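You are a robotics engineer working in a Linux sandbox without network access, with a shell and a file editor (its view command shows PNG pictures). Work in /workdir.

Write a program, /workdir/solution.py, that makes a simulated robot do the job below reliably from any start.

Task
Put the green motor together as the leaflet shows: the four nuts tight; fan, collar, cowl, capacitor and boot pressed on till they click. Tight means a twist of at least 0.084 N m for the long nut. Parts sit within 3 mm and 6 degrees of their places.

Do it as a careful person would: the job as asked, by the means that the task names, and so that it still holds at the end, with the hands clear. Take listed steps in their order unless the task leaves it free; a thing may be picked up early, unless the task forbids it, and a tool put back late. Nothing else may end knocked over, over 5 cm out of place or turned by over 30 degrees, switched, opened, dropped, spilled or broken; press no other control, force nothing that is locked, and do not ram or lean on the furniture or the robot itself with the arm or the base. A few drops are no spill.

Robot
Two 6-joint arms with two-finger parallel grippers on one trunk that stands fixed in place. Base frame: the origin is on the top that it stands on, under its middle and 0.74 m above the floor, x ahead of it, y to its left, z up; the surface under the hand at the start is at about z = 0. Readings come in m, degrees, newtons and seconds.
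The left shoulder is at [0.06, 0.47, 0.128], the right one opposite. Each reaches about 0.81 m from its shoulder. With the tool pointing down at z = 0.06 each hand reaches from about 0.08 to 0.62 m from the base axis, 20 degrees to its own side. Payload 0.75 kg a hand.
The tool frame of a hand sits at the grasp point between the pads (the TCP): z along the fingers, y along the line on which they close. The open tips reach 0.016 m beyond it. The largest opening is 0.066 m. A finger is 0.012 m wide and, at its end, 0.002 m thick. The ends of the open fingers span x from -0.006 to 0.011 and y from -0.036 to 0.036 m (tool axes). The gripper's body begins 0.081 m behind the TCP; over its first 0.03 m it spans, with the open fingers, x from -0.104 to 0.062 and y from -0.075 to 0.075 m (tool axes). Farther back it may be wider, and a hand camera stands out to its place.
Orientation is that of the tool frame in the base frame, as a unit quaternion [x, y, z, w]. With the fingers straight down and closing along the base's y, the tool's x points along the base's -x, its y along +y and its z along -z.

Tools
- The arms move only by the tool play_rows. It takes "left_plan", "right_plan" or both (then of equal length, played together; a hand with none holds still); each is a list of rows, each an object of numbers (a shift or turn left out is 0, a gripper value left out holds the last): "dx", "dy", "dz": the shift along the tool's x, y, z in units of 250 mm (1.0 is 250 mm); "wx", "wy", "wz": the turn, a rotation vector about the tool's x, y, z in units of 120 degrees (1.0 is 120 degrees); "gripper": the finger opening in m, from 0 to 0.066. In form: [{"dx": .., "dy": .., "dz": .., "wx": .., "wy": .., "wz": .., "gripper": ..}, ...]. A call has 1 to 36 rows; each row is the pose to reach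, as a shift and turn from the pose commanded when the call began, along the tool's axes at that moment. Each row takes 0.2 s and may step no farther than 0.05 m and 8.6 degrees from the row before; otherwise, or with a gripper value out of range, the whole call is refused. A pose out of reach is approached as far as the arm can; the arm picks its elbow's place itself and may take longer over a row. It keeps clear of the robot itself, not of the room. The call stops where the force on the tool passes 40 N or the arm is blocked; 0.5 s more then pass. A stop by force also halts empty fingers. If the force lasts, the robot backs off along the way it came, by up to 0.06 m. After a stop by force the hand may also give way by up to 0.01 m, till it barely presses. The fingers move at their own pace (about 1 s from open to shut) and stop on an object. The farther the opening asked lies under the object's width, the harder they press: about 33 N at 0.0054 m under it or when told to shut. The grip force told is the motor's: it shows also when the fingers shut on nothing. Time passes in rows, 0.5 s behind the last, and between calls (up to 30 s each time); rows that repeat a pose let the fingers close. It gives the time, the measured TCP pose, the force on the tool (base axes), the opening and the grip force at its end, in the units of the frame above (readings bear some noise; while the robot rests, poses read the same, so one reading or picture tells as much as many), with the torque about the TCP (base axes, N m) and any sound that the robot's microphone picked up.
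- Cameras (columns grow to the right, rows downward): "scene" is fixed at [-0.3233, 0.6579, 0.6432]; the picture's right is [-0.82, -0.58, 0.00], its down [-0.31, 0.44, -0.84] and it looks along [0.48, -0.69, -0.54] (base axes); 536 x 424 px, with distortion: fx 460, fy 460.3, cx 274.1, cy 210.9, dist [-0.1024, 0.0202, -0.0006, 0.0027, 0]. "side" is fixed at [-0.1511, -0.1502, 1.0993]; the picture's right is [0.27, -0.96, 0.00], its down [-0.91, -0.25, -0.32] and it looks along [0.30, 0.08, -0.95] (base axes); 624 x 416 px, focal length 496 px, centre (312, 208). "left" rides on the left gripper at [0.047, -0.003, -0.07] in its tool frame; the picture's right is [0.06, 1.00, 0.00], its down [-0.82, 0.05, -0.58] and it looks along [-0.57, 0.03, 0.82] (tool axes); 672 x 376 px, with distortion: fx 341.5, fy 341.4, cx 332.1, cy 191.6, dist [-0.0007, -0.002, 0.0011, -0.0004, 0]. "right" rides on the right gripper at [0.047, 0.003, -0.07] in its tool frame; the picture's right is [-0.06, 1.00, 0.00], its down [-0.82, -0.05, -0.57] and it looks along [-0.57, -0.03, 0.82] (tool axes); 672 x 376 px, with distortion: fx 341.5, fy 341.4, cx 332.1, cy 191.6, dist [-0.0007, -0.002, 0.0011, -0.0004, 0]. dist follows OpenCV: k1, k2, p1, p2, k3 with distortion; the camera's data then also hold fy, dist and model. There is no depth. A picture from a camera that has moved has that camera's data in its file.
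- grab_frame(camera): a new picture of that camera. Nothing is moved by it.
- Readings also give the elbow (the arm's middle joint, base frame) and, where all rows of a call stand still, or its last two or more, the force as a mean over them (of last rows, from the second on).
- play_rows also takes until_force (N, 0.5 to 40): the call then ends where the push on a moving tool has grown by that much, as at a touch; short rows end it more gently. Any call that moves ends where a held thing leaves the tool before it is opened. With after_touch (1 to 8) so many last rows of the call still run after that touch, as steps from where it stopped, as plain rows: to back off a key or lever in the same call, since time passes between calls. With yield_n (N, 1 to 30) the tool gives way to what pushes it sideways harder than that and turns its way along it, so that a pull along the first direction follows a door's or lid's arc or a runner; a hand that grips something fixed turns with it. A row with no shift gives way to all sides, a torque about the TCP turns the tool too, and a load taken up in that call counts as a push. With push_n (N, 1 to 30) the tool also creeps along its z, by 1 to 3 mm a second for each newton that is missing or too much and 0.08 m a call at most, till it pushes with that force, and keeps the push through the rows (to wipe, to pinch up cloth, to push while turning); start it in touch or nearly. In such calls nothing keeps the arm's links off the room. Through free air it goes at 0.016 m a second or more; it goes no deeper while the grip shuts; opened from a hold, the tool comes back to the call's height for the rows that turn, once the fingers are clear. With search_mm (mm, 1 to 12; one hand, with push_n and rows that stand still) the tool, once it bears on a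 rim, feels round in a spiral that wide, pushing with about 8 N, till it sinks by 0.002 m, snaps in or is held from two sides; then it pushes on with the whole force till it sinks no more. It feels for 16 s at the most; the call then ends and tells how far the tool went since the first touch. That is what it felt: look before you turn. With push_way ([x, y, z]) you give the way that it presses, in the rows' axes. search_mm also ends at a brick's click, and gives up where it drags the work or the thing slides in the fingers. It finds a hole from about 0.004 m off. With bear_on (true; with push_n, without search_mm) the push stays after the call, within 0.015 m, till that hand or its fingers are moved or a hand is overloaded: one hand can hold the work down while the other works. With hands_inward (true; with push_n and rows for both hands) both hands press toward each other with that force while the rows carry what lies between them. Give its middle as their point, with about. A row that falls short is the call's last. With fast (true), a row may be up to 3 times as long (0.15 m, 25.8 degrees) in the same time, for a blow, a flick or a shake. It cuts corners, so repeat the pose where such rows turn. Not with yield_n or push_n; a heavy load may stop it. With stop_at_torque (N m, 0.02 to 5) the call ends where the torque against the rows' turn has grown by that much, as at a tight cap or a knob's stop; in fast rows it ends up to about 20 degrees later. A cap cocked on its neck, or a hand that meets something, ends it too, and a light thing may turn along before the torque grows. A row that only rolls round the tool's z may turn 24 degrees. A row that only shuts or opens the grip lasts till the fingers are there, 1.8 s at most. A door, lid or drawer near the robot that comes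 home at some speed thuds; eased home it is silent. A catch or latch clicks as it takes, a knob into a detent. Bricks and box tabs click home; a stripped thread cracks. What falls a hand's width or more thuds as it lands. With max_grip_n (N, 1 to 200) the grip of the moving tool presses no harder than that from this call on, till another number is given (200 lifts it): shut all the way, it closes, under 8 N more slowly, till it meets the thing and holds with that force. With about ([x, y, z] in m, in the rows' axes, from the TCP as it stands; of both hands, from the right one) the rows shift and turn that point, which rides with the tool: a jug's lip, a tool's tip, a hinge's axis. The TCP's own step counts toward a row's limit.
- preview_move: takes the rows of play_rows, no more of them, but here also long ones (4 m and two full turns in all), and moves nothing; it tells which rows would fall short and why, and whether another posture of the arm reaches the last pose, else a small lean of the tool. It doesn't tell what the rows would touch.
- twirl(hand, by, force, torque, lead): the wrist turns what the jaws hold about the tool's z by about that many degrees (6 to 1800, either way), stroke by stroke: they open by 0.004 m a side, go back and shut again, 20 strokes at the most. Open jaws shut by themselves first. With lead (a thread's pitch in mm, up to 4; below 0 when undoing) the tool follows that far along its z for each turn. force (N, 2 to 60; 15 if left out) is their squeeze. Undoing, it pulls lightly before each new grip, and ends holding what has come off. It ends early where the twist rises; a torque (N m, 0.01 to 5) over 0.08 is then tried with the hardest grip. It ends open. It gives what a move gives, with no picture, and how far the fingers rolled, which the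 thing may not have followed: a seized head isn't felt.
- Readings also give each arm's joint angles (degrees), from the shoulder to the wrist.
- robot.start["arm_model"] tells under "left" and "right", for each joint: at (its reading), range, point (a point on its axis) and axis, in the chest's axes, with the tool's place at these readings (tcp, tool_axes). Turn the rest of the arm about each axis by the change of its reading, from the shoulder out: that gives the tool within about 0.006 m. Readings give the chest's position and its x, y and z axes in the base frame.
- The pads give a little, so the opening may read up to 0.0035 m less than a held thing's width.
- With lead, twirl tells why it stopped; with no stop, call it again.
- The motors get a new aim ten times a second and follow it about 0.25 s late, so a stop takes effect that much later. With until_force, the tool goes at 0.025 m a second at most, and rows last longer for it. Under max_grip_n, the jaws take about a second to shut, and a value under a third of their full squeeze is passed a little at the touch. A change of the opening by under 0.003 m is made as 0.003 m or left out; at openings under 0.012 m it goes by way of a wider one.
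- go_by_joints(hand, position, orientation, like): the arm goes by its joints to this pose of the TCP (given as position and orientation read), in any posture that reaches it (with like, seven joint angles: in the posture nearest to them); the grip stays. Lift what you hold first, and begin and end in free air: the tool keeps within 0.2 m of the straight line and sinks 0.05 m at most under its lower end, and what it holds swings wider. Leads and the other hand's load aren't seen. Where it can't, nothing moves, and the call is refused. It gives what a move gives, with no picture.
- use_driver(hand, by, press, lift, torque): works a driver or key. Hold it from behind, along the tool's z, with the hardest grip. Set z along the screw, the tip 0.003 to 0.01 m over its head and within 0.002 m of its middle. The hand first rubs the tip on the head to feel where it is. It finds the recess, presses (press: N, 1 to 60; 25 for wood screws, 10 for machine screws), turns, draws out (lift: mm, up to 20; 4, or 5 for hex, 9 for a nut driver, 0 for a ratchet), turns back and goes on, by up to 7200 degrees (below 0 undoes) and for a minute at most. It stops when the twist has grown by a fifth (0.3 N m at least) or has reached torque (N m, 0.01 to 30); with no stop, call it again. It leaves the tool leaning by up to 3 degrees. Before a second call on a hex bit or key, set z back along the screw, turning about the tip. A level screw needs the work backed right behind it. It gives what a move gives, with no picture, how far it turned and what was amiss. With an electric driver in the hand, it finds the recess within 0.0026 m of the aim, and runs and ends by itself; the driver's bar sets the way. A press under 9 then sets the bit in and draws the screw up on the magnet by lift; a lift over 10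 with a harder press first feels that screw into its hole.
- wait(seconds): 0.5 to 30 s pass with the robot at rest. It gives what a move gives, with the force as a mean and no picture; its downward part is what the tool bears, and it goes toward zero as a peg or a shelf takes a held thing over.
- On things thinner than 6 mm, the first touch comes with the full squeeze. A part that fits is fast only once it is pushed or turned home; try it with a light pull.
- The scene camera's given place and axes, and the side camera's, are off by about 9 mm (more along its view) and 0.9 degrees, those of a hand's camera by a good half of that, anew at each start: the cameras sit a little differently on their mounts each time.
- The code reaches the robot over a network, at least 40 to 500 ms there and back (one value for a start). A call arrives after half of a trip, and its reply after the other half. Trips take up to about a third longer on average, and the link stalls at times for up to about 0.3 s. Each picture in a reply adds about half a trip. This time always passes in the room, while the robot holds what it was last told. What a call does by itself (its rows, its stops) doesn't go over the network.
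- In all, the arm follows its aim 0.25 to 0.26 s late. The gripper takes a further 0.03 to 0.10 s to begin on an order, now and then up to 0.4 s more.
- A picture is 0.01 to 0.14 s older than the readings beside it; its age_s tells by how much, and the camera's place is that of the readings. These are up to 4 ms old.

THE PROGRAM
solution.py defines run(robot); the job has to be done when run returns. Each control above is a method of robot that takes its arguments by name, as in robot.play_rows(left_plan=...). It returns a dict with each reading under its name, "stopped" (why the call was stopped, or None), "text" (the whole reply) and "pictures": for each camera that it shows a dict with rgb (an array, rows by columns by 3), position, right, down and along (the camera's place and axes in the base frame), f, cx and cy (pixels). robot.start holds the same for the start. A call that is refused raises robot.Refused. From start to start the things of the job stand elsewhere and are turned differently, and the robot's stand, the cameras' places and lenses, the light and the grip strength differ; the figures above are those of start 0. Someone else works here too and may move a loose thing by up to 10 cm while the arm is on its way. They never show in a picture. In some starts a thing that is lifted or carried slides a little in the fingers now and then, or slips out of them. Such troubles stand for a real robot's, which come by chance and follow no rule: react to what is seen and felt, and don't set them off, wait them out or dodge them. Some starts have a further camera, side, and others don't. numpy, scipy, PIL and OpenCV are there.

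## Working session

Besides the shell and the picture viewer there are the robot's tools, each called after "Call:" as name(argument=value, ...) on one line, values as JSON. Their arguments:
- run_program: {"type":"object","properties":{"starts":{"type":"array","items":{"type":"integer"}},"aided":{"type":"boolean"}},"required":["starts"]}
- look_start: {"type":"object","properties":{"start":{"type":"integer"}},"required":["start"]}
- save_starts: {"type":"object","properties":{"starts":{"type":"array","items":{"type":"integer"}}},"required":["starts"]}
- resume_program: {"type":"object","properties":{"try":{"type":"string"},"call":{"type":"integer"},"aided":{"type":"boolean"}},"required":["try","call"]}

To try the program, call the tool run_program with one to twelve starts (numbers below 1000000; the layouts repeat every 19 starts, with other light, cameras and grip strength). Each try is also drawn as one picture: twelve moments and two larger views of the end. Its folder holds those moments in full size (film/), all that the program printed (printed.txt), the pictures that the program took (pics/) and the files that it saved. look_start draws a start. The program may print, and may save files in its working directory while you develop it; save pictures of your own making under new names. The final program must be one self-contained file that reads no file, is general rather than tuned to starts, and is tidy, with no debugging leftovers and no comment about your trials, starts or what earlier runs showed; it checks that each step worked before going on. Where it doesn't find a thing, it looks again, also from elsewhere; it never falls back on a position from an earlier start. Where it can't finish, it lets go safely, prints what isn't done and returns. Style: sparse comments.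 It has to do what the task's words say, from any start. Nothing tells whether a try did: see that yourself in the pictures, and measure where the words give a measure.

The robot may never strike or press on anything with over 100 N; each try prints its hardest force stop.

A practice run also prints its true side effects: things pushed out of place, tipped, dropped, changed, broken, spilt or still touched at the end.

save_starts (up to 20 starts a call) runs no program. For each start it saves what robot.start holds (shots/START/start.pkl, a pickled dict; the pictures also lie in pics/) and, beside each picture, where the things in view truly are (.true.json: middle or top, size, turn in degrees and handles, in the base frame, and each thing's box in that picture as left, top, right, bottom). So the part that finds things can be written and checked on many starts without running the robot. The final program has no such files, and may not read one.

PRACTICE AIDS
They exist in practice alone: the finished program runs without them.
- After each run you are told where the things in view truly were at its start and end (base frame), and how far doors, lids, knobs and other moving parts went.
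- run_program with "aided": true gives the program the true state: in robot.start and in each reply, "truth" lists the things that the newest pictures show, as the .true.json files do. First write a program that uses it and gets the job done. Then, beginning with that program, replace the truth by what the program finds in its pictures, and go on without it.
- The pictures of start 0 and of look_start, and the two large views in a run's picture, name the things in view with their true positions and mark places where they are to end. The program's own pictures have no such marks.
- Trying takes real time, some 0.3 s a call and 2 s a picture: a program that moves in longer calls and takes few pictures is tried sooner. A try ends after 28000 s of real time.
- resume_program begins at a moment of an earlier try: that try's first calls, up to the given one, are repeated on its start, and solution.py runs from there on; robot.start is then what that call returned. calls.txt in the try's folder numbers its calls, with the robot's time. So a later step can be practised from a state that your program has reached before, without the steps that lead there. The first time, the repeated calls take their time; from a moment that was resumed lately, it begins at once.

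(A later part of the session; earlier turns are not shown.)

Call:
run_program(starts=[112,113,114,115,116,117,118,119,120,121,122,123])

```text
start 112: the program ran to its end; ended at 1220 s after 800 calls; force stops 0; side effects: none; picture: runs/033_start112/film.png
truly, at the start (base frame, m): cleaned rotor middle [0.18, 0.155, 0.091], turned -90.0 degrees; white grease slinger middle [0.114, 0.089, 0.004], turned -102.0 degrees; sealed motor bearing middle [-0.067, 0.136, 0.004], turned -97.0 degrees; green end shield middle [0.141, 0.293, 0.012], turned -87.0 degrees; black dust seal middle [-0.017, -0.218, 0.004], turned -101.0 degrees; brass spacer middle [0.068, -0.267, 0.004], turned -107.0 degrees; long nut middle [0.106, 0.185, 0.007], turned -75.0 degrees; long nut middle [0.073, 0.183, 0.007], turned -75.0 degrees; long nut middle [0.003, 0.122, 0.007], turned -70.0 degrees; long nut middle [-0.007, 0.251, 0.007], turned -107.0 degrees; yellow cooling fan middle [0.216, -0.19, 0.011], turned -94.0 degrees; red fan collar middle [-0.057, -0.224, 0.005], turned -117.0 degrees; black fan cowl middle [0.304, -0.329, 0.034], turned -52.0 degrees; white motor capacitor middle [0.168, -0.263, 0.028], turned -78.0 degrees; blue capacitor boot middle [0.059, -0.175, 0.008], turned -103.0 degrees; stripped grey stator middle [0.51, 0.44, 0.024], turned -70.0 degrees
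truly, at the end (base frame, m): cleaned rotor middle [0.14, -0.02, 0.097], turned -99.0 degrees; white grease slinger middle [0.14, -0.02, 0.11], turned -93.0 degrees; sealed motor bearing middle [0.14, -0.02, 0.118], turned -69.0 degrees; green end shield middle [0.14, -0.02, 0.118], turned -90.0 degrees; black dust seal middle [0.14, -0.02, 0.134], turned -178.0 degrees; brass spacer middle [0.14, -0.02, 0.142], turned -128.0 degrees; long nut middle [0.18, -0.06, 0.122], turned 28.0 degrees; long nut middle [0.1, 0.02, 0.122], turned 67.0 degrees; long nut middle [0.1, -0.06, 0.122], turned -80.0 degrees; long nut middle [0.18, 0.02, 0.122], turned -43.0 degrees; yellow cooling fan middle [0.14, -0.02, 0.158], turned -77.0 degrees; red fan collar middle [0.14, -0.02, 0.173], turned -153.0 degrees; black fan cowl middle [0.14, -0.02, 0.149], turned 80.0 degrees; white motor capacitor middle [0.14, -0.094, 0.082], turned -48.0 degrees; blue capacitor boot middle [0.14, -0.094, 0.107], turned -127.0 degrees; winding wire coil middle [0.5, -0.4, 0.009], turned -70.0 degrees
The motor is put together.

start 113: the program ran to its end; ended at 2634 s after 1700 calls; force stops 40, the hardest at 44 N; side effects: none; picture: runs/033_start113/film.png
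truly, at the start (base frame, m): cleaned rotor middle [0.18, 0.155, 0.091], turned -90.0 degrees; white grease slinger middle [-0.06, 0.075, 0.004], turned -106.0 degrees; sealed motor bearing middle [0.005, 0.144, 0.004], turned -61.0 degrees; green end shield middle [0.162, 0.283, 0.012], turned -56.0 degrees; black dust seal middle [-0.043, -0.141, 0.004], turned -90.0 degrees; brass spacer middle [-0.03, -0.209, 0.004], turned -89.0 degrees; long nut middle [0.048, 0.251, 0.007], turned -90.0 degrees; long nut middle [-0.046, 0.241, 0.007], turned -76.0 degrees; long nut middle [-0.052, 0.204, 0.007], turned -105.0 degrees; long nut middle [-0.008, 0.284, 0.007], turned -90.0 degrees; yellow cooling fan middle [0.073, -0.217, 0.011], turned -97.0 degrees; red fan collar middle [-0.029, -0.279, 0.005], turned -121.0 degrees; black fan cowl middle [0.309, -0.289, 0.034], turned -62.0 degrees; white motor capacitor middle [0.189, -0.161, 0.028], turned -68.0 degrees; blue capacitor boot middle [0.069, -0.32, 0.008], turned -103.0 degrees; winding wire coil middle [0.5, -0.4, 0.009], turned -70.0 degrees
truly, at the end (base frame, m): cleaned rotor middle [0.14, -0.02, 0.097], turned -99.0 degrees; white grease slinger middle [0.14, -0.02, 0.11], turned 133.0 degrees; sealed motor bearing middle [0.14, -0.02, 0.118], turned -3.0 degrees; green end shield middle [0.14, -0.02, 0.118], turned -90.0 degrees; black dust seal middle [0.14, -0.02, 0.134], turned -156.0 degrees; long nut middle [0.1, 0.02, 0.122], turned 3.0 degrees; long nut middle [0.1, -0.06, 0.122], turned -20.0 degrees; long nut middle [0.18, 0.02, 0.122], turned 19.0 degrees; long nut middle [0.18, -0.06, 0.122], turned -80.0 degrees; yellow cooling fan middle [0.14, -0.02, 0.158], turned -100.0 degrees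; red fan collar middle [0.14, -0.02, 0.173], turned -153.0 degrees; black fan cowl middle [0.14, -0.02, 0.149], turned -23.0 degrees; white motor capacitor middle [0.14, -0.094, 0.082], turned -46.0 degrees; blue capacitor boot middle [0.14, -0.092, 0.111], turned 117.0 degrees; winding wire coil middle [0.5, -0.4, 0.009], turned -70.0 degrees; stripped grey stator middle [0.51, 0.44, 0.024], turned -70.0 degrees
Stopped: the boot does not go home
Not done: boot

start 114: the program ran to its end; ended at 1548 s after 1081 calls; force stops 0; side effects: none; picture: runs/033_start114/film.png
truly, at the start (base frame, m): cleaned rotor middle [0.18, 0.155, 0.091], turned -90.0 degrees; white grease slinger middle [0.033, 0.115, 0.004], turned -114.0 degrees; sealed motor bearing middle [0.105, 0.096, 0.004], turned -101.0 degrees; green end shield middle [0.226, 0.321, 0.012], turned -85.0 degrees; black dust seal middle [-0.016, -0.101, 0.004], turned -105.0 degrees; brass spacer middle [-0.076, -0.132, 0.004], turned -65.0 degrees; long nut middle [0.143, 0.234, 0.007], turned -99.0 degrees; long nut middle [0.044, 0.288, 0.007], turned -93.0 degrees; long nut middle [-0.03, 0.096, 0.007], turned -67.0 degrees; long nut middle [0.091, 0.324, 0.007], turned -66.0 degrees; yellow cooling fan middle [0.087, -0.143, 0.011], turned -81.0 degrees; red fan collar middle [0.011, -0.345, 0.005], turned -126.0 degrees; black fan cowl middle [0.232, -0.315, 0.034], turned -112.0 degrees; white motor capacitor middle [0.208, -0.155, 0.028], turned -60.0 degrees; blue capacitor boot middle [0.083, -0.271, 0.008], turned -61.0 degrees; stripped grey stator middle [0.51, 0.44, 0.024], turned -70.0 degrees
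truly, at the end (base frame, m): cleaned rotor middle [0.14, -0.02, 0.097], turned -99.0 degrees; white grease slinger middle [0.14, -0.02, 0.11], turned -146.0 degrees; sealed motor bearing middle [0.14, -0.02, 0.118], turned -136.0 degrees; green end shield middle [0.14, -0.021, 0.118], turned -90.0 degrees; black dust seal middle [0.14, -0.02, 0.134], turned 71.0 degrees; brass spacer middle [0.14, -0.02, 0.142], turned -95.0 degrees; long nut middle [0.18, 0.02, 0.122], turned -39.0 degrees; long nut middle [0.1, 0.02, 0.122], turned -53.0 degrees; long nut middle [0.1, -0.06, 0.122], turned 39.0 degrees; long nut middle [0.18, -0.06, 0.122], turned 107.0 degrees; yellow cooling fan middle [0.14, -0.02, 0.158], turned -90.0 degrees; red fan collar middle [0.14, -0.02, 0.173], turned 162.0 degrees; black fan cowl middle [0.14, -0.021, 0.149], turned -78.0 degrees; white motor capacitor middle [0.14, -0.094, 0.082], turned -40.0 degrees; blue capacitor boot middle [0.14, -0.094, 0.107], turned -53.0 degrees; winding wire coil middle [0.5, -0.4, 0.009], turned -70.0 degrees
The motor is put together.

start 115: the program ran to its end; ended at 1513 s after 864 calls; force stops 0; side effects: none; picture: runs/033_start115/film.png
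truly, at the start (base frame, m): cleaned rotor middle [0.18, 0.155, 0.091], turned -90.0 degrees; white grease slinger middle [0.148, 0.079, 0.004], turned -64.0 degrees; sealed motor bearing middle [-0.071, 0.076, 0.004], turned -93.0 degrees; green end shield middle [0.238, 0.256, 0.012], turned -88.0 degrees; black dust seal middle [0.014, -0.246, 0.004], turned -95.0 degrees; brass spacer middle [-0.022, -0.286, 0.004], turned -115.0 degrees; long nut middle [0.16, 0.233, 0.007], turned -52.0 degrees; long nut middle [-0.032, 0.155, 0.007], turned -63.0 degrees; long nut middle [0.122, 0.126, 0.007], turned -110.0 degrees; long nut middle [0.128, 0.164, 0.007], turned -124.0 degrees; yellow cooling fan middle [0.027, -0.11, 0.011], turned -96.0 degrees; red fan collar middle [0.079, -0.176, 0.005], turned -93.0 degrees; black fan cowl middle [0.207, -0.363, 0.034], turned -65.0 degrees; white motor capacitor middle [0.171, -0.179, 0.028], turned -71.0 degrees; blue capacitor boot middle [0.07, -0.266, 0.008], turned -118.0 degrees; stripped grey stator middle [0.51, 0.44, 0.024], turned -70.0 degrees
truly, at the end (base frame, m): cleaned rotor middle [0.14, -0.02, 0.097], turned -99.0 degrees; white grease slinger middle [0.14, -0.019, 0.11], turned -66.0 degrees; sealed motor bearing middle [0.14, -0.02, 0.118], turned -49.0 degrees; green end shield middle [0.14, -0.02, 0.118], turned -90.0 degrees; black dust seal middle [0.14, -0.02, 0.134], turned -133.0 degrees; brass spacer middle [0.14, -0.02, 0.142], turned -155.0 degrees; long nut middle [0.18, -0.06, 0.122], turned -33.0 degrees; long nut middle [0.18, 0.02, 0.122], turned 80.0 degrees; long nut middle [0.1, -0.06, 0.122], turned -141.0 degrees; long nut middle [0.1, 0.02, 0.122], turned -157.0 degrees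; yellow cooling fan middle [0.14, -0.02, 0.158], turned -77.0 degrees; red fan collar middle [0.14, -0.02, 0.173], turned -127.0 degrees; black fan cowl middle [0.14, -0.02, 0.149], turned -19.0 degrees; white motor capacitor middle [0.14, -0.094, 0.082], turned -50.0 degrees; blue capacitor boot middle [0.14, -0.094, 0.107], turned -114.0 degrees; motor leaflet middle [0.375, -0.058, 0.133], turned -86.0 degrees
The motor is put together.

start 116: the program ran to its end; ended at 1656 s after 935 calls; force stops 0; side effects: none; picture: runs/033_start116/film.png
truly, at the start (base frame, m): cleaned rotor middle [0.23, 0.155, 0.091], turned -90.0 degrees; white grease slinger middle [0.106, 0.034, 0.004], turned -86.0 degrees; sealed motor bearing middle [0.103, 0.094, 0.004], turned -84.0 degrees; green end shield middle [0.221, 0.268, 0.012], turned -81.0 degrees; black dust seal middle [0.177, -0.233, 0.004], turned -78.0 degrees; brass spacer middle [0.018, -0.136, 0.004], turned -104.0 degrees; long nut middle [0.034, 0.141, 0.007], turned -75.0 degrees; long nut middle [0.018, 0.251, 0.007], turned -108.0 degrees; long nut middle [0.091, 0.189, 0.007], turned -101.0 degrees; long nut middle [0.172, 0.347, 0.007], turned -96.0 degrees; yellow cooling fan middle [0.149, -0.137, 0.011], turned -84.0 degrees; red fan collar middle [0.113, -0.282, 0.005], turned -97.0 degrees; black fan cowl middle [0.342, -0.289, 0.034], turned -79.0 degrees; white motor capacitor middle [0.227, -0.17, 0.028], turned -97.0 degrees; blue capacitor boot middle [0.199, -0.335, 0.008], turned -118.0 degrees; motor leaflet middle [0.413, 0.052, 0.133], turned -85.0 degrees
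truly, at the end (base frame, m): cleaned rotor middle [0.19, -0.02, 0.097], turned -111.0 degrees; white grease slinger middle [0.19, -0.02, 0.11], turned -22.0 degrees; sealed motor bearing middle [0.19, -0.02, 0.118], turned -101.0 degrees; green end shield middle [0.19, -0.02, 0.118], turned -90.0 degrees; black dust seal middle [0.19, -0.02, 0.134], turned -77.0 degrees; brass spacer middle [0.19, -0.02, 0.142], turned -101.0 degrees; long nut middle [0.15, -0.06, 0.122], turned -91.0 degrees; long nut middle [0.15, 0.02, 0.122], turned -55.0 degrees; long nut middle [0.23, 0.02, 0.122], turned -42.0 degrees; long nut middle [0.23, -0.06, 0.122], turned -25.0 degrees; yellow cooling fan middle [0.19, -0.02, 0.158], turned -78.0 degrees; red fan collar middle [0.19, -0.02, 0.173], turned -98.0 degrees; black fan cowl middle [0.19, -0.02, 0.149], turned -43.0 degrees; white motor capacitor middle [0.19, -0.094, 0.082], turned -66.0 degrees; blue capacitor boot middle [0.19, -0.094, 0.107], turned -70.0 degrees; motor leaflet middle [0.413, 0.052, 0.133], turned -85.0 degrees
The motor is put together.

start 117: the program ran to its end; ended at 3132 s after 1853 calls; force stops 35, the hardest at 44 N; side effects: none; picture: runs/033_start117/film.png
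truly, at the start (base frame, m): cleaned rotor middle [0.23, 0.155, 0.091], turned -90.0 degrees; white grease slinger middle [0.132, 0.089, 0.004], turned -59.0 degrees; sealed motor bearing middle [0.047, 0.075, 0.004], turned -68.0 degrees; green end shield middle [0.325, 0.285, 0.012], turned -113.0 degrees; black dust seal middle [0.131, -0.221, 0.004], turned -89.0 degrees; long nut middle [0.005, 0.161, 0.007], turned -99.0 degrees; long nut middle [0.018, 0.293, 0.007], turned -61.0 degrees; long nut middle [0.174, 0.224, 0.007], turned -73.0 degrees; yellow cooling fan middle [0.133, -0.13, 0.011], turned -94.0 degrees; red fan collar middle [0.022, -0.28, 0.005], turned -98.0 degrees; black fan cowl middle [0.292, -0.288, 0.034], turned -96.0 degrees; white motor capacitor middle [0.249, -0.13, 0.028], turned -66.0 degrees; blue capacitor boot middle [0.156, -0.332, 0.008], turned -87.0 degrees; stripped grey stator middle [0.56, 0.44, 0.024], turned -70.0 degrees; scrap tray middle [0.22, 0.65, 0.013], turned -90.0 degrees; winding wire coil middle [0.55, -0.4, 0.009], turned -70.0 degrees
truly, at the end (base frame, m): cleaned rotor middle [0.19, -0.02, 0.097], turned -110.0 degrees; white grease slinger middle [0.19, -0.02, 0.11], turned 53.0 degrees; sealed motor bearing middle [0.19, -0.02, 0.118], turned -18.0 degrees; green end shield middle [0.19, -0.02, 0.118], turned 180.0 degrees; black dust seal middle [0.19, -0.02, 0.134], turned -99.0 degrees; long nut middle [0.23, 0.02, 0.122], turned -43.0 degrees; long nut middle [0.23, -0.06, 0.122], turned -21.0 degrees; yellow cooling fan middle [0.19, -0.02, 0.158], turned -95.0 degrees; red fan collar middle [0.19, -0.02, 0.173], turned 117.0 degrees; black fan cowl middle [0.292, -0.288, 0.034],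 turned -96.0 degrees; white motor capacitor middle [0.249, -0.13, 0.028], turned -66.0 degrees; blue capacitor boot middle [0.156, -0.332, 0.008], turned -87.0 degrees; motor leaflet middle [0.468, -0.057, 0.133], turned -90.0 degrees; winding wire coil middle [0.55, -0.4, 0.009], turned -70.0 degrees; scrap tray middle [0.22, 0.65, 0.013], turned -90.0 degrees; stripped grey stator middle [0.56, 0.44, 0.024], turned -70.0 degrees
Stopped: the collar does not go home
Not done: collar, cowl, capacitor, boot

start 118: the program ran to its end; ended at 1438 s after 804 calls; force stops 0; side effects: none; picture: runs/033_start118/film.png
truly, at the start (base frame, m): cleaned rotor middle [0.18, 0.155, 0.091], turned -90.0 degrees; white grease slinger middle [0.077, 0.16, 0.004], turned -106.0 degrees; sealed motor bearing middle [0.085, 0.07, 0.004], turned -60.0 degrees; green end shield middle [0.212, 0.298, 0.012], turned -78.0 degrees; black dust seal middle [-0.005, -0.127, 0.004], turned -87.0 degrees; brass spacer middle [-0.039, -0.182, 0.004], turned -109.0 degrees; long nut middle [0.014, 0.186, 0.007], turned -84.0 degrees; long nut middle [0.189, 0.215, 0.007], turned -98.0 degrees; long nut middle [0.02, 0.142, 0.007], turned -94.0 degrees; long nut middle [0.035, 0.304, 0.007], turned -57.0 degrees; yellow cooling fan middle [0.183, -0.175, 0.011], turned -81.0 degrees; red fan collar middle [0.053, -0.292, 0.005], turned -88.0 degrees; black fan cowl middle [0.261, -0.328, 0.034], turned -119.0 degrees; white motor capacitor middle [0.292, -0.179, 0.028], turned -89.0 degrees; blue capacitor boot middle [0.071, -0.231, 0.008], turned -53.0 degrees; stripped grey stator middle [0.51, 0.44, 0.024], turned -70.0 degrees
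truly, at the end (base frame, m): cleaned rotor middle [0.14, -0.02, 0.097], turned -99.0 degrees; white grease slinger middle [0.14, -0.02, 0.11], turned -99.0 degrees; sealed motor bearing middle [0.14, -0.02, 0.118], turned -57.0 degrees; green end shield middle [0.14, -0.02, 0.118], turned -90.0 degrees; black dust seal middle [0.14, -0.02, 0.134], turned -178.0 degrees; long nut middle [0.18, 0.02, 0.122], turned 17.0 degrees; long nut middle [0.18, -0.06, 0.122], turned -103.0 degrees; long nut middle [0.1, -0.06, 0.122], turned 41.0 degrees; long nut middle [0.1, 0.02, 0.122], turned 7.0 degrees; yellow cooling fan middle [0.14, -0.02, 0.158], turned -67.0 degrees; red fan collar middle [0.14, -0.02, 0.173], turned -110.0 degrees; black fan cowl middle [0.14, -0.02, 0.149], turned -79.0 degrees; white motor capacitor middle [0.14, -0.094, 0.082], turned -58.0 degrees; blue capacitor boot middle [0.14, -0.094, 0.107], turned -46.0 degrees; winding wire coil middle [0.5, -0.4, 0.009], turned -70.0 degrees; stripped grey stator middle [0.51, 0.44, 0.024], turned -70.0 degrees
The motor is put together.

start 119: the program ran to its end; ended at 1368 s after 821 calls; force stops 0; side effects: none; picture: runs/033_start119/film.png
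truly, at the start (base frame, m): cleaned rotor middle [0.18, 0.155, 0.091], turned -90.0 degrees; white grease slinger middle [0.046, 0.09, 0.004], turned -101.0 degrees; sealed motor bearing middle [-0.008, 0.145, 0.004], turned -72.0 degrees; green end shield middle [0.167, 0.254, 0.012], turned -95.0 degrees; black dust seal middle [-0.025, -0.084, 0.004], turned -82.0 degrees; brass spacer middle [0.046, -0.126, 0.004], turned -56.0 degrees; long nut middle [0.047, 0.185, 0.007], turned -104.0 degrees; long nut middle [-0.042, 0.241, 0.007], turned -57.0 degrees; long nut middle [-0.077, 0.132, 0.007], turned -118.0 degrees; long nut middle [0.008, 0.247, 0.007], turned -63.0 degrees; yellow cooling fan middle [0.153, -0.151, 0.011], turned -91.0 degrees; red fan collar middle [0.007, -0.242, 0.005], turned -119.0 degrees; black fan cowl middle [0.211, -0.339, 0.034], turned -58.0 degrees; white motor capacitor middle [0.176, -0.227, 0.028], turned -103.0 degrees; blue capacitor boot middle [0.103, -0.236, 0.008], turned -60.0 degrees; stripped grey stator middle [0.51, 0.44, 0.024], turned -70.0 degrees
truly, at the end (base frame, m): cleaned rotor middle [0.14, -0.02, 0.097], turned -110.0 degrees; white grease slinger middle [0.14, -0.02, 0.11], turned -62.0 degrees; sealed motor bearing middle [0.14, -0.02, 0.118], turned -33.0 degrees; green end shield middle [0.14, -0.02, 0.118], turned -90.0 degrees; black dust seal middle [0.14, -0.02, 0.134], turned 46.0 degrees; long nut middle [0.18, 0.02, 0.122], turned -62.0 degrees; long nut middle [0.18, -0.06, 0.122], turned -31.0 degrees; long nut middle [0.1, 0.02, 0.122], turned 8.0 degrees; long nut middle [0.1, -0.06, 0.122], turned -20.0 degrees; yellow cooling fan middle [0.14, -0.02, 0.158], turned -82.0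 degrees; black fan cowl middle [0.14, -0.02, 0.149], turned -6.0 degrees; white motor capacitor middle [0.14, -0.094, 0.082], turned -82.0 degrees; blue capacitor boot middle [0.14, -0.094, 0.107], turned -56.0 degrees; winding wire coil middle [0.5, -0.4, 0.009], turned -70.0 degrees; stripped grey stator middle [0.51, 0.44, 0.024], turned -70.0 degrees; motor leaflet middle [0.412, 0.025, 0.133], turned -103.0 degrees
The motor is put together.

start 120: the program ran to its end; ended at 1747 s after 1124 calls; force stops 0; side effects: none; picture: runs/033_start120/film.png
truly, at the start (base frame, m): cleaned rotor middle [0.23, 0.155, 0.091], turned -90.0 degrees; white grease slinger middle [0.086, 0.028, 0.004], turned -81.0 degrees; sealed motor bearing middle [0.178, 0.095, 0.004], turned -102.0 degrees; green end shield middle [0.202, 0.315, 0.012], turned -96.0 degrees; black dust seal middle [0.026, -0.167, 0.004], turned -130.0 degrees; brass spacer middle [0.135, -0.207, 0.004], turned -56.0 degrees; long nut middle [0.04, 0.087, 0.007], turned -77.0 degrees; long nut middle [0.056, 0.172, 0.007], turned -97.0 degrees; long nut middle [0.019, 0.173, 0.007], turned -126.0 degrees; long nut middle [0.102, 0.206, 0.007], turned -74.0 degrees; yellow cooling fan middle [0.264, -0.229, 0.011], turned -108.0 degrees; red fan collar middle [0.187, -0.215, 0.005], turned -79.0 degrees; black fan cowl middle [0.241, -0.36, 0.034], turned -53.0 degrees; white motor capacitor middle [0.124, -0.131, 0.028], turned -116.0 degrees; blue capacitor boot middle [0.139, -0.3, 0.008], turned -115.0 degrees; stripped grey stator middle [0.56, 0.44, 0.024], turned -70.0 degrees
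truly, at the end (base frame, m): cleaned rotor middle [0.19, -0.02, 0.097], turned -111.0 degrees; white grease slinger middle [0.19, -0.02, 0.11], turned -42.0 degrees; sealed motor bearing middle [0.19, -0.02, 0.118], turned -62.0 degrees; green end shield middle [0.19, -0.02, 0.118], turned -90.0 degrees; black dust seal middle [0.19, -0.02, 0.134], turned -168.0 degrees; brass spacer middle [0.19, -0.02, 0.142], turned -66.0 degrees; long nut middle [0.23, -0.06, 0.122], turned -23.0 degrees; long nut middle [0.15, 0.02, 0.122], turned -56.0 degrees; long nut middle [0.15, -0.06, 0.122], turned -39.0 degrees; long nut middle [0.23, 0.02, 0.122], turned 12.0 degrees; yellow cooling fan middle [0.19, -0.02, 0.158], turned -81.0 degrees; red fan collar middle [0.19, -0.02, 0.173], turned -70.0 degrees; black fan cowl middle [0.19, -0.02, 0.149], turned -106.0 degrees; white motor capacitor middle [0.19, -0.094, 0.082], turned -134.0 degrees; blue capacitor boot middle [0.19, -0.094, 0.107], turned -98.0 degrees; motor leaflet middle [0.436, -0.05, 0.133], turned -88.0 degrees
The motor is put together.

start 121: the program ran to its end; ended at 1420 s after 978 calls; force stops 0; side effects: none; picture: runs/033_start121/film.png
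truly, at the start (base frame, m): cleaned rotor middle [0.23, 0.105, 0.091], turned -90.0 degrees; white grease slinger middle [0.233, 0.032, 0.004], turned -103.0 degrees; sealed motor bearing middle [0.046, 0.085, 0.004], turned -62.0 degrees; green end shield middle [0.268, 0.221, 0.012], turned -63.0 degrees; black dust seal middle [0.064, -0.232, 0.004], turned -96.0 degrees; brass spacer middle [0.138, -0.289, 0.004], turned -67.0 degrees; long nut middle [0.173, 0.112, 0.007], turned -92.0 degrees; long nut middle [0.088, 0.134, 0.007], turned -94.0 degrees; long nut middle [0.1, 0.036, 0.007], turned -62.0 degrees; long nut middle [0.046, 0.248, 0.007], turned -104.0 degrees; yellow cooling fan middle [0.041, -0.149, 0.011], turned -114.0 degrees; red fan collar middle [0.032, -0.319, 0.005], turned -80.0 degrees; black fan cowl middle [0.257, -0.348, 0.034], turned -68.0 degrees; white motor capacitor middle [0.195, -0.187, 0.028], turned -125.0 degrees; blue capacitor boot middle [0.222, -0.248, 0.008], turned -91.0 degrees; motor leaflet middle [0.476, 0.021, 0.133], turned -82.0 degrees
truly, at the end (base frame, m): cleaned rotor middle [0.19, -0.07, 0.097], turned -91.0 degrees; white grease slinger middle [0.19, -0.071, 0.11], turned -86.0 degrees; sealed motor bearing middle [0.19, -0.07, 0.118], turned -24.0 degrees; green end shield middle [0.189, -0.07, 0.118], turned -90.0 degrees; black dust seal middle [0.19, -0.07, 0.134], turned -125.0 degrees; brass spacer middle [0.19, -0.07, 0.142], turned -67.0 degrees; long nut middle [0.23, -0.11, 0.122], turned -151.0 degrees; long nut middle [0.23, -0.03, 0.122], turned -81.0 degrees; long nut middle [0.15, -0.11, 0.122], turned -11.0 degrees; long nut middle [0.15, -0.03, 0.122], turned -53.0 degrees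; yellow cooling fan middle [0.19, -0.07, 0.158], turned -146.0 degrees; red fan collar middle [0.19, -0.07, 0.173], turned -80.0 degrees; black fan cowl middle [0.189, -0.07, 0.149], turned -27.0 degrees; white motor capacitor middle [0.19, -0.144, 0.082], turned -124.0 degrees; blue capacitor boot middle [0.19, -0.144, 0.107], turned -64.0 degrees; scrap tray middle [0.22, 0.6, 0.013], turned -90.0 degrees
The motor is put together.

start 122: the program ran to its end; ended at 1750 s after 918 calls; force stops 0; side effects: none; picture: runs/033_start122/film.png
truly, at the start (base frame, m): cleaned rotor middle [0.18, 0.155, 0.091], turned -90.0 degrees; white grease slinger middle [0.095, 0.067, 0.004], turned -102.0 degrees; sealed motor bearing middle [-0.068, 0.114, 0.004], turned -71.0 degrees; green end shield middle [0.194, 0.283, 0.012], turned -94.0 degrees; black dust seal middle [0.004, -0.174, 0.004], turned -121.0 degrees; brass spacer middle [-0.046, -0.119, 0.004], turned -111.0 degrees; long nut middle [0.059, 0.208, 0.007], turned -76.0 degrees; long nut middle [0.062, 0.291, 0.007], turned -94.0 degrees; long nut middle [-0.03, 0.235, 0.007], turned -84.0 degrees; long nut middle [0.09, 0.34, 0.007], turned -114.0 degrees; yellow cooling fan middle [0.104, -0.193, 0.011], turned -76.0 degrees; red fan collar middle [0.019, -0.284, 0.005], turned -93.0 degrees; black fan cowl middle [0.291, -0.351, 0.034], turned -118.0 degrees; white motor capacitor middle [0.247, -0.109, 0.028], turned -73.0 degrees; blue capacitor boot middle [0.107, -0.324, 0.008], turned -128.0 degrees; stripped grey stator middle [0.51, 0.44, 0.024], turned -70.0 degrees
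truly, at the end (base frame, m): cleaned rotor middle [0.14, -0.02, 0.097], turned -99.0 degrees; white grease slinger middle [0.14, -0.02, 0.11], turned -95.0 degrees; green end shield middle [0.14, -0.02, 0.118], turned -90.0 degrees; black dust seal middle [0.14, -0.02, 0.134], turned -156.0 degrees; brass spacer middle [0.14, -0.02, 0.142], turned 168.0 degrees; long nut middle [0.1, -0.06, 0.122], turned -22.0 degrees; long nut middle [0.18, -0.06, 0.122], turned -122.0 degrees; long nut middle [0.18, 0.02, 0.122], turned -3.0 degrees; long nut middle [0.1, 0.02, 0.122], turned -114.0 degrees; yellow cooling fan middle [0.14, -0.02, 0.158], turned -78.0 degrees; red fan collar middle [0.14, -0.02, 0.173], turned -121.0 degrees; black fan cowl middle [0.14, -0.02, 0.149], turned -67.0 degrees; white motor capacitor middle [0.14, -0.094, 0.082], turned -62.0 degrees; blue capacitor boot middle [0.14, -0.094, 0.107], turned -110.0 degrees; winding wire coil middle [0.5, -0.4, 0.009], turned -70.0 degrees; stripped grey stator middle [0.51, 0.44, 0.024], turned -70.0 degrees
The motor is put together.

start 123: the program ran to its end; ended at 4242 s after 1121 calls; force stops 0; side effects: none; picture: runs/033_start123/film.png
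truly, at the start (base frame, m): cleaned rotor middle [0.18, 0.155, 0.091], turned -90.0 degrees; white grease slinger middle [0.2, 0.068, 0.004], turned -100.0 degrees; sealed motor bearing middle [0.135, 0.103, 0.004], turned -84.0 degrees; green end shield middle [0.159, 0.262, 0.012], turned -124.0 degrees; black dust seal middle [-0.024, -0.075, 0.004], turned -67.0 degrees; long nut middle [0.074, 0.098, 0.007], turned -64.0 degrees; long nut middle [-0.028, 0.164, 0.007], turned -60.0 degrees; long nut middle [-0.005, 0.13, 0.007], turned -103.0 degrees; long nut middle [0.067, 0.308, 0.007], turned -77.0 degrees; yellow cooling fan middle [0.133, -0.156, 0.011], turned -64.0 degrees; red fan collar middle [0.054, -0.206, 0.005], turned -57.0 degrees; black fan cowl middle [0.214, -0.313, 0.034], turned -67.0 degrees; white motor capacitor middle [0.243, -0.172, 0.028], turned -83.0 degrees; blue capacitor boot middle [0.001, -0.26, 0.008], turned -81.0 degrees; motor leaflet middle [0.407, 0.092, 0.133], turned -95.0 degrees; winding wire coil middle [0.5, -0.4, 0.009], turned -70.0 degrees
truly, at the end (base frame, m): cleaned rotor middle [0.14, -0.02, 0.097], turned -99.0 degrees; white grease slinger middle [0.14, -0.02, 0.11], turned -121.0 degrees; sealed motor bearing middle [0.14, -0.02, 0.118], turned -46.0 degrees; green end shield middle [0.14, -0.02, 0.118], turned 180.0 degrees; black dust seal middle [0.138, -0.018, 0.179], turned 51.0 degrees; long nut middle [0.1, 0.02, 0.122], turned -85.0 degrees; long nut middle [0.1, -0.06, 0.122], turned -22.0 degrees; long nut middle [0.18, 0.02, 0.122], turned -104.0 degrees; long nut middle [0.18, -0.06, 0.122], turned -60.0 degrees; yellow cooling fan middle [0.133, -0.156, 0.011], turned -64.0 degrees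; red fan collar middle [0.054, -0.206, 0.005], turned -57.0 degrees; black fan cowl middle [0.214, -0.313, 0.034], turned -67.0 degrees; white motor capacitor middle [0.243, -0.172, 0.028], turned -83.0 degrees; blue capacitor boot middle [0.001, -0.26, 0.008], turned -81.0 degrees; motor leaflet middle [0.407, 0.092, 0.133], turned -95.0 degrees; winding wire coil middle [0.5, -0.4, 0.009], turned -70.0 degrees
Stopped: the dust seal was not found
Not done: dust seal, spacer, fan, collar, cowl, capacitor, boot
```

```bash
cd /workdir; ls runs/033_start113 | head; ls runs/033_start113/pics | wc -l; ls runs/033_start113/pics | tail -4; head -c 1200 runs/033_start113/calls.txt; echo; for r in 113 117 123; do echo == $r; grep -n -i -E "snap|click|pop|thud" runs/033_start$r/calls.txt | cut -c1-200 | head -20; done
```

```text
calls.txt
film
film.png
pics
printed.txt
solution.py
706
996_right.json
996_right.png
999_right.json
999_right.png
1 0.8 s go_by_joints
2 1.6 s go_by_joints
3 3.8 s play_rows
4 5.9 s play_rows
5 8.5 s play_rows
6 8.6 s grab_frame
7 12.5 s play_rows
8 12.6 s grab_frame
9 15.6 s play_rows
10 15.7 s grab_frame
11 19.9 s play_rows
12 19.9 s grab_frame
13 22.9 s play_rows
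14 22.9 s grab_frame
15 26.2 s play_rows
16 28.8 s play_rows
17 28.9 s grab_frame
18 32.1 s play_rows
19 32.1 s grab_frame
20 35.1 s play_rows
21 35.2 s grab_frame
22 39.4 s play_rows
23 39.4 s grab_frame
24 42.4 s play_rows
25 42.4 s grab_frame
26 45.9 s play_rows
27 78.1 s play_rows
28 78.2 s grab_frame
29 85.6 s play_rows
30 85.6 s grab_frame
31 91.5 s play_rows
32 91.6 s grab_frame
33 93.8 s play_rows
34 93.9 s grab_frame
35 95.7 s play_rows
36 95.8 s grab_frame
37 97.4 s play_rows
38 99.2 s play_rows
39 99.3 s grab_frame
40 102.0 s play_rows
41 106.9 s play_rows
42 107.0 s grab_frame
43 108.3 s play_rows
44 110.8 s play_rows
45 111.0 s grab_frame
46 112.4 s play_rows
47 112.5 s grab_frame
48 114.6 s play_rows
49 114.7 s grab_frame
50 117.5 s play_rows
51 119.2 s play_rows
52 121.1 s play_rows
53 124.5 s play_rows
54 125.2 s go_by_joints
55 125.3 s grab_frame
56 132.1 s play_rows
57 132.2 s grab_frame
58 134.6 s preview_move
59
== 113
== 117
== 123
```

```bash
cd /workdir; for r in 113 117 123; do echo == $r; grep go_by_joints runs/033_start$r/calls.txt | awk '{printf "%s(%d) ", $1,$2}'; echo; tail -1 runs/033_start$r/calls.txt; ls runs/033_start$r/pics/*.png | sed 's/.*\///; s/_right.png/r/; s/_left.png/l/' | sort -n | tail -230 | tr '\n' ' '; echo; done; cat dev/mont.py; cat runs/033_start113/pics/999_right.json
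```

```text
== 113
1(0) 2(1) 54(125) 94(190) 133(247) 174(297) 236(443) 309(594) 375(737) 391(758) 498(968) 536(1022) 559(1060) 593(1101) 628(1142) 647(1167) 682(1212) 710(1245) 739(1290) 757(1313) 782(1342) 801(1372) 855(1412) 874(1437) 895(1464) 914(1490) 935(1517) 957(1559) 978(1587) 999(1615) 1020(1642) 1043(1686) 1063(1712) 1084(1740) 1105(1767) 1127(1809) 1147(1835) 1168(1863) 1189(1890) 1213(1935) 1233(1962) 1253(1988) 1274(2015) 1298(2059) 1319(2086) 1340(2113) 1360(2140) 1382(2182) 1401(2206) 1421(2232) 1442(2259) 1466(2304) 1487(2332) 1508(2359) 1528(2385) 1552(2429) 1573(2456) 1594(2483) 1615(2510) 1638(2552) 1658(2578) 1679(2604) 1699(2629) 
1700 2634.1 s play_rows
626r 628r 631r 637r 639r 645r 652r 654r 656r 659r 661r 664r 673r 675r 681r 683r 685r 688r 700r 703r 712r 714r 716r 719r 721r 724r 728r 731r 736r 738r 740r 750r 765r 767r 769r 771r 774r 776r 779r 781r 783r 785r 787r 789r 794r 796r 798r 800r 813r 815r 817r 819r 822r 824r 827r 830r 832r 838r 840r 842r 844r 857r 889r 891r 893r 896r 898r 901r 905r 907r 912r 914r 916r 918r 931r 933r 935r 937r 953r 955r 957r 959r 972r 974r 976r 978r 996r 999r 1001r 1003r 1016r 1018r 1020r 1022r 1037r 1039r 1041r 1043r 1059r 1061r 1063r 1065r 1082r 1085r 1087r 1089r 1103r 1105r 1107r 1110r 1124r 1126r 1128r 1130r 1145r 1147r 1149r 1151r 1168r 1172r 1174r 1176r 1189r 1191r 1193r 1195r 1209r 1211r 1213r 1215r 1230r 1232r 1234r 1236r 1254r 1257r 1259r 1261r 1276r 1278r 1280r 1282r 1296r 1298r 1300r 1302r 1317r 1319r 1321r 1323r 1340r 1343r 1345r 1347r 1362r 1364r 1366r 1368r 1384r 1386r 1388r 1390r 1405r 1407r 1409r 1411r 1427r 1430r 1432r 1434r 1447r 1449r 1451r 1453r 1467r 1469r 1471r 1473r 1487r 1489r 1491r 1493r 1510r 1513r 1515r 1517r 1532r 1534r 1536r 1538r 1554r 1556r 1558r 1560r 1575r 1577r 1579r 1581r 1597r 1600r 1602r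 1604r 1619r 1621r 1623r 1626r 1641r 1643r 1645r 1647r 1662r 1664r 1666r 1668r 1685r 1688r 1690r 1692r 1706r 1708r 1710r 1712r 1727r 1729r 1731r 1733r 1748r 1750r 1752r 1754r 
== 117
1(1) 2(2) 54(128) 140(183) 198(238) 232(288) 297(444) 310(464) 338(495) 404(638) 473(799) 788(1707) 828(1758) 847(1784) 868(1808) 900(1865) 926(1901) 945(1925) 969(1955) 1004(2004) 1028(2034) 1050(2060) 1076(2090) 1095(2114) 1126(2155) 1150(2185) 1170(2210) 1194(2243) 1219(2285) 1240(2312) 1260(2337) 1283(2365) 1309(2408) 1330(2434) 1350(2458) 1369(2482) 1393(2522) 1413(2548) 1442(2581) 1463(2608) 1493(2653) 1522(2686) 1547(2715) 1572(2745) 1596(2786) 1623(2818) 1643(2843) 1662(2868) 1688(2912) 1711(2942) 1734(2971) 1756(2999) 1783(3042) 1809(3073) 1832(3102) 1852(3128) 
1853 3132.3 s play_rows
718r 721r 723l 725l 749l 751l 753l 756l 771l 776l 785r 787r 792r 795r 797r 800r 803r 805r 850r 853r 861r 863r 865r 876r 878r 881r 884r 886r 890r 892r 894r 898r 910r 918r 920r 923r 926r 931r 934r 936r 938r 940r 943r 946r 948r 951r 954r 957r 964r 966r 968r 971r 974r 976r 979r 982r 984r 990r 992r 994r 997r 1009r 1011r 1020r 1022r 1025r 1028r 1033r 1037r 1039r 1041r 1048r 1050r 1052r 1055r 1057r 1060r 1062r 1064r 1069r 1071r 1073r 1078r 1093r 1095r 1097r 1102r 1115r 1117r 1119r 1128r 1142r 1144r 1146r 1148r 1163r 1165r 1167r 1177r 1192r 1194r 1196r 1201r 1217r 1219r 1221r 1223r 1237r 1239r 1241r 1245r 1263r 1265r 1267r 1269r 1271r 1286r 1288r 1290r 1292r 1308r 1310r 1312r 1315r 1328r 1330r 1332r 1336r 1353r 1355r 1357r 1359r 1362r 1377r 1379r 1381r 1384r 1399r 1401r 1403r 1406r 1419r 1421r 1423r 1425r 1440r 1442r 1444r 1446r 1448r 1462r 1464r 1466r 1468r 1483r 1485r 1487r 1497r 1512r 1514r 1516r 1519r 1535r 1537r 1539r 1541r 1550r 1563r 1565r 1567r 1577r 1593r 1595r 1597r 1605r 1618r 1620r 1622r 1630r 1645r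 1647r 1649r 1651r 1653r 1667r 1669r 1671r 1679r 1694r 1696r 1699r 1702r 1715r 1717r 1719r 1721r 1736r 1738r 1740r 1742r 1745r 1760r 1762r 1764r 1768r 1783r 1785r 1787r 1791r 1807r 1809r 1811r 1814r 1831r 1833r 1835r 1837r 1842r 1856r 1858r 1860r 1868r 1882r 1884r 1886r 1890r 1905r 1907r 1909r 1911r 
== 123
1(0) 2(1) 51(118) 87(166) 125(215) 165(262) 232(410) 302(557) 370(704) 461(879) 500(940) 
1121 4242.0 s play_rows
662r 665r 668l 670l 672r 674r 676r 678l 680r 684r 686r 688r 691l 693l 695l 698r 700l 703r 705r 707l 709r 712l 715r 717l 719l 722r 724l 727r 729r 732r 734l 736l 740r 742r 744l 746r 748r 750l 752l 755l 757r 761r 763l 765r 767l 770r 773r 776l 778l 781r 784l 786r 788r 790l 792r 794l 796r 798r 800r 802l 804l 808r 811l 814r 816r 818l 820l 822r 824r 827l 829r 832r 835l 837l 839r 842l 844l 846l 849l 852r 854l 856r 858r 860r 863r 866l 868l 870l 872r 875r 877l 879r 881l 883r 885r 887l 890l 892r 894l 896l 898l 900l 903r 905r 908l 910l 912r 914r 916l 918r 920l 922r 924r 928r 931l 933r 936l 938r 940l 943r 945l 947r 949r 951l 953r 955l 957l 959r 962l 966r 968r 970r 972r 974r 976r 978l 981l 983r 985l 988r 990l 992l 995r 997r 999r 1001l 1004r 1006r 1008l 1010r 1012l 1015l 1017r 1019r 1021l 1023l 1026r 1028l 1030r 1032r 1035l 1038l 1041r 1043r 1045r 1047l 1050r 1052l 1054r 1056l 1060r 1062l 1064r 1066r 1068r 1070l 1073l 1075r 1077l 1079l 1081r 1085r 1088l 1090r 1093l 1096l 1099r 1101l 1103r 1105l 1107r 1109r 1111l 1113r 1115r 1117r 1119l 1122l 1124l 1128r 1130l 1132r 1134r 1136l 1138r 1140l 1142r 1144l 1147l 1149r 1151l 1153l 1155l 1157r 1161r 1165l 1167r 1170l 1173r 1175l 1177l 1179r 1181r 1184l 1186r 1188l 1190l 1192r 1194r 1196r 
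import sys,cv2,numpy as np,os
# mont.py out cols scale rot files...
out,cols,sc,rot=sys.argv[1],int(sys.argv[2]),float(sys.argv[3]),int(sys.argv[4])
ims=[]
for f in sys.argv[5:]:
    im=cv2.imread(f)
    if rot: im=im[::-1,::-1]
    im=cv2.resize(im,None,fx=sc,fy=sc,interpolation=cv2.INTER_CUBIC if sc>1 else cv2.INTER_AREA)
    cv2.putText(im,os.path.basename(f)[:-4],(4,14),0,0.5,(0,255,255),1); ims.append(im)
h=max(i.shape[0] for i in ims); w=max(i.shape[1] for i in ims)
ims=[cv2.copyMakeBorder(i,0,h-i.shape[0],0,w-i.shape[1],0) for i in ims]
while len(ims)%cols: ims.append(np.zeros_like(ims[0]))
cv2.imwrite(out,np.vstack([np.hstack(ims[i:i+cols]) for i in range(0,len(ims),cols)]))
{"position": [0.1378, -0.0527, 0.2551], "right": [0.9945, 0.1043, 0.0002], "down": [0.0841, -0.8024, 0.5909], "along": [0.0618, -0.5877, -0.8068], "f": 341.5, "cx": 332.1, "cy": 191.6, "fy": 341.4, "dist": [-0.0007, -0.002, 0.0011, -0.0004, 0], "model": "radial", "age_s": 0.128}
```

```bash
cd /workdir; p=runs/033_start113/pics; python dev/mont.py v/a.png 3 0.8 1 $(for n in 813 817 822 824 827 830 832 838 840 842 844 857 889 891 893; do echo $p/${n}_right.png; done); sed -n 745,860p runs/033_start113/calls.txt | awk '{printf "%s:%s:%s ", $1,$2,substr($4,1,2)}'
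```

```text
745:1296.3:pl 746:1296.4:gr 747:1297.7:pl 748:1299.3:pl 749:1301.1:pl 750:1302.8:pl 751:1304.6:pl 752:1306.4:pl 753:1308.2:pl 754:1309.3:pl 755:1311.3:pl 756:1312.9:pl 757:1313.7:go 758:1313.8:gr 759:1317.9:pl 760:1318.0:gr 761:1319.9:pl 762:1320.0:gr 763:1321.6:pl 764:1321.7:gr 765:1323.0:pl 766:1324.8:pl 767:1324.8:gr 768:1328.1:pl 769:1328.2:gr 770:1329.5:pl 771:1330.5:pl 772:1330.5:gr 773:1332.0:pl 774:1332.7:pl 775:1332.8:gr 776:1335.3:pl 777:1335.4:gr 778:1336.7:pl 779:1338.9:pl 780:1340.2:pl 781:1341.8:pl 782:1342.6:go 783:1342.7:gr 784:1350.9:pl 785:1351.0:gr 786:1353.0:pl 787:1353.0:gr 788:1354.8:pl 789:1354.8:gr 790:1356.0:pl 791:1357.6:pl 792:1359.4:pl 793:1361.2:pl 794:1362.9:pl 795:1364.7:pl 796:1366.5:pl 797:1368.2:pl 798:1369.4:pl 799:1370.4:pl 800:1372.0:pl 801:1372.7:go 802:1372.8:gr 803:1373.4:pr 804:1373.5:pr 805:1373.6:pr 806:1373.7:pr 807:1373.8:pr 808:1373.8:pr 809:1373.9:pr 810:1374.0:pr 811:1374.0:pr 812:1374.1:pr 813:1374.2:pr 814:1374.3:pr 815:1374.4:pr 816:1374.5:pr 817:1374.5:pr 818:1374.6:pr 819:1374.7:pr 820:1374.8:pr 821:1374.8:pr 822:1374.9:pr 823:1375.0:pr 824:1375.0:pr 825:1375.2:pr 826:1375.3:pr 827:1375.4:pr 828:1375.6:pr 829:1375.8:pr 830:1375.9:pr 831:1376.0:pr 832:1383.2:pl 833:1383.2:gr 834:1385.1:pl 835:1385.1:gr 836:1386.9:pl 837:1387.0:gr 838:1389.2:pl 839:1391.0:pl 840:1391.1:gr 841:1397.8:pl 842:1397.9:gr 843:1399.4:pl 844:1400.3:pl 845:1400.4:gr 846:1401.8:pl 847:1402.6:pl 848:1403.4:pl 849:1403.5:gr 850:1405.9:pl 851:1406.0:gr 852:1408.2:pl 853:1409.6:pl 854:1411.2:pl 855:1412.0:go 856:1412.0:gr 857:1415.1:pl 858:1415.2:gr 859:1417.1:pl 860:1417.2:gr 
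```

View /workdir/v/a.png

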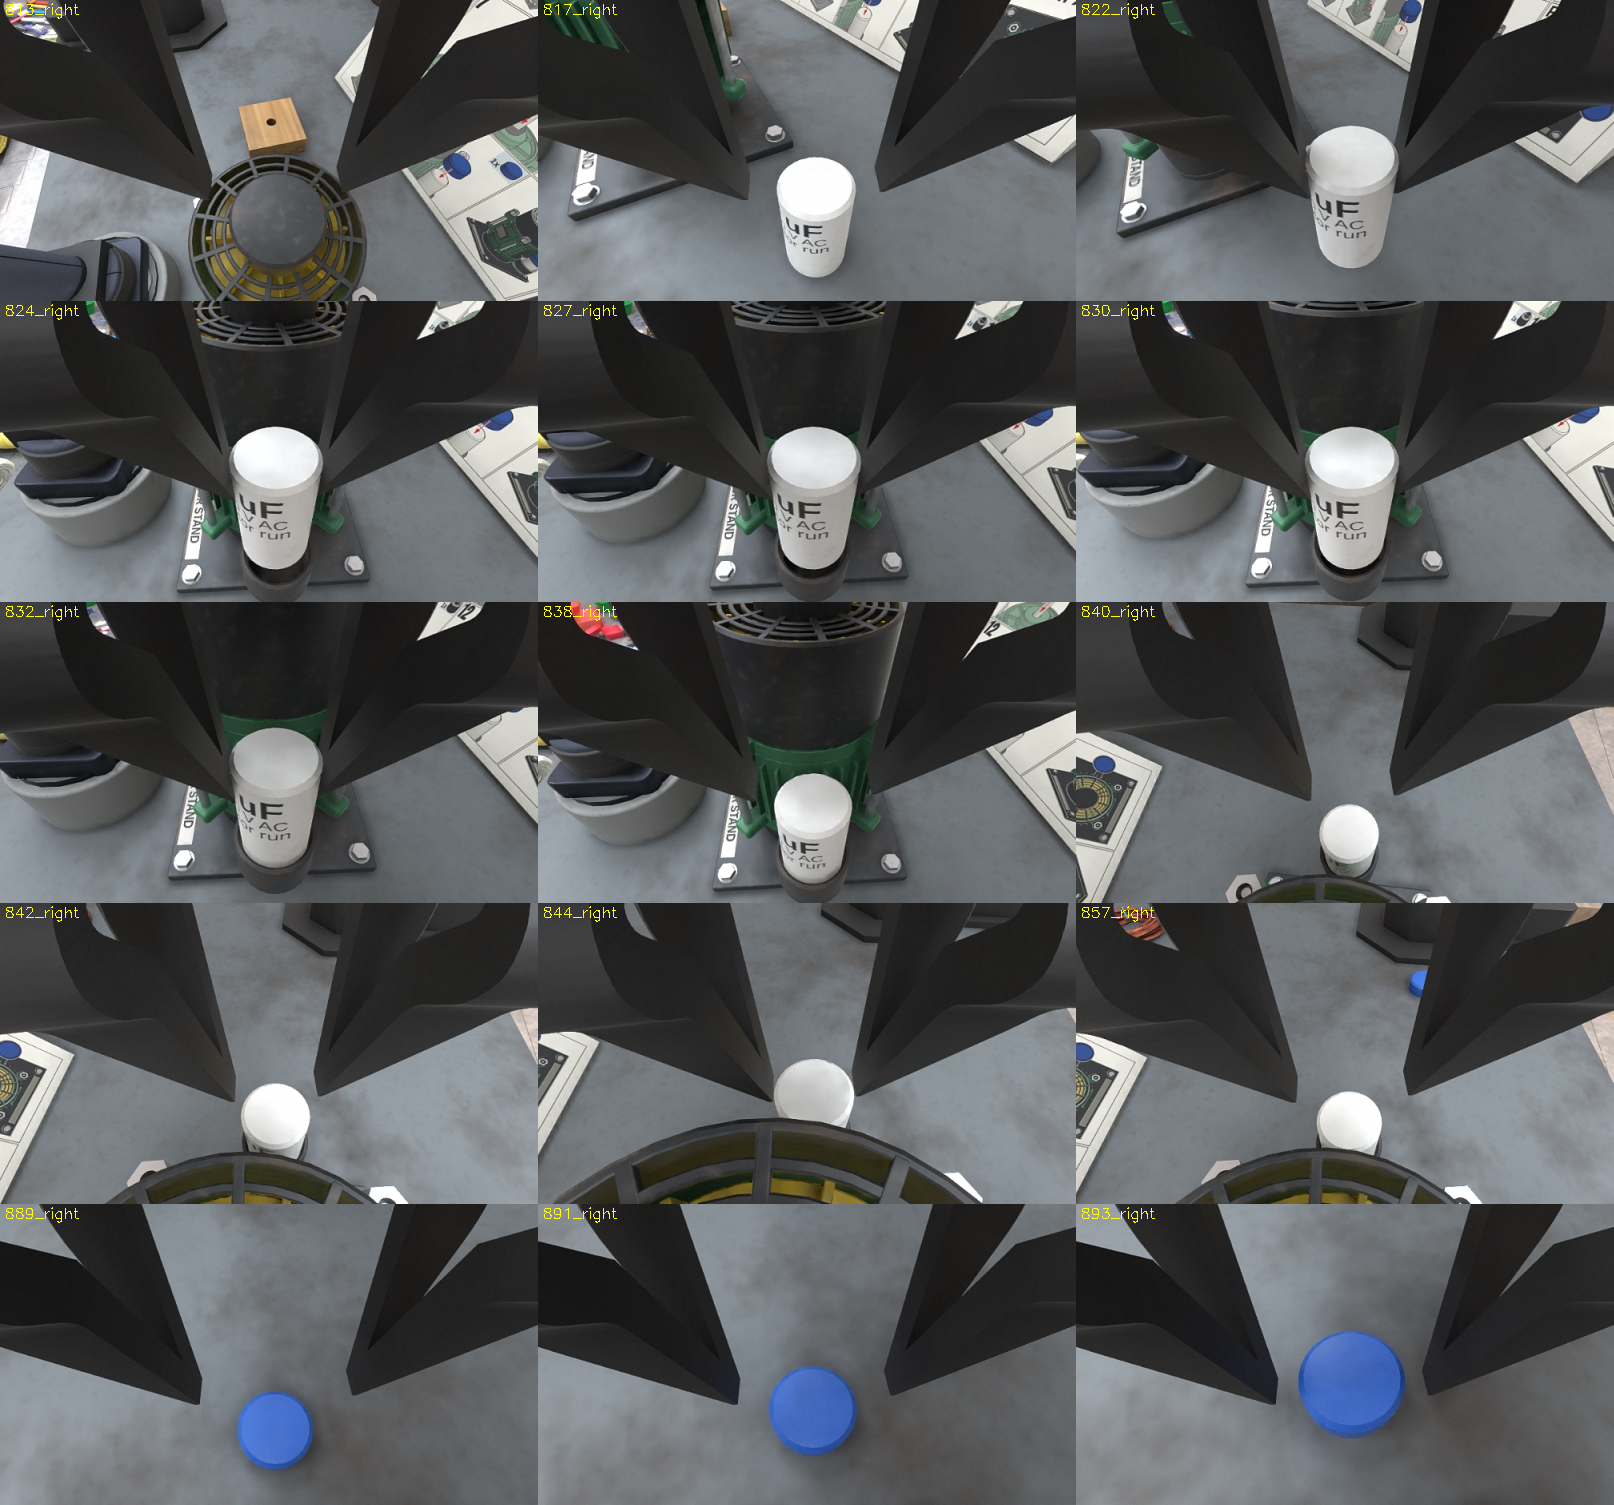

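```bash
cd /workdir; p=runs/033_start113/pics; python dev/crop.py 2>&1 | tail -1; cat dev/crop.py; python dev/mont.py v/a.png 3 0.8 1 $(for n in 896 898 901 905 907 912 914 916 918 931 933 937 953 1748 1754; do echo $p/${n}_right.png; done)
```

```text
IndexError: list index out of range
import sys,cv2,numpy as np,os
# crop.py out cols x0 y0 x1 y1 files
out,cols=sys.argv[1],int(sys.argv[2]); x0,y0,x1,y1=map(int,sys.argv[3:7]); ims=[]
for f in sys.argv[7:]:
    im=cv2.imread(f)[y0:y1,x0:x1].copy(); cv2.putText(im,f.split('start')[-1].replace('/o/',':')[:-4],(4,14),0,0.5,(0,255,255),1); ims.append(im)
while len(ims)%cols: ims.append(0*ims[0])
cv2.imwrite(out,np.vstack([np.hstack(ims[i:i+cols]) for i in range(0,len(ims),cols)]))
```

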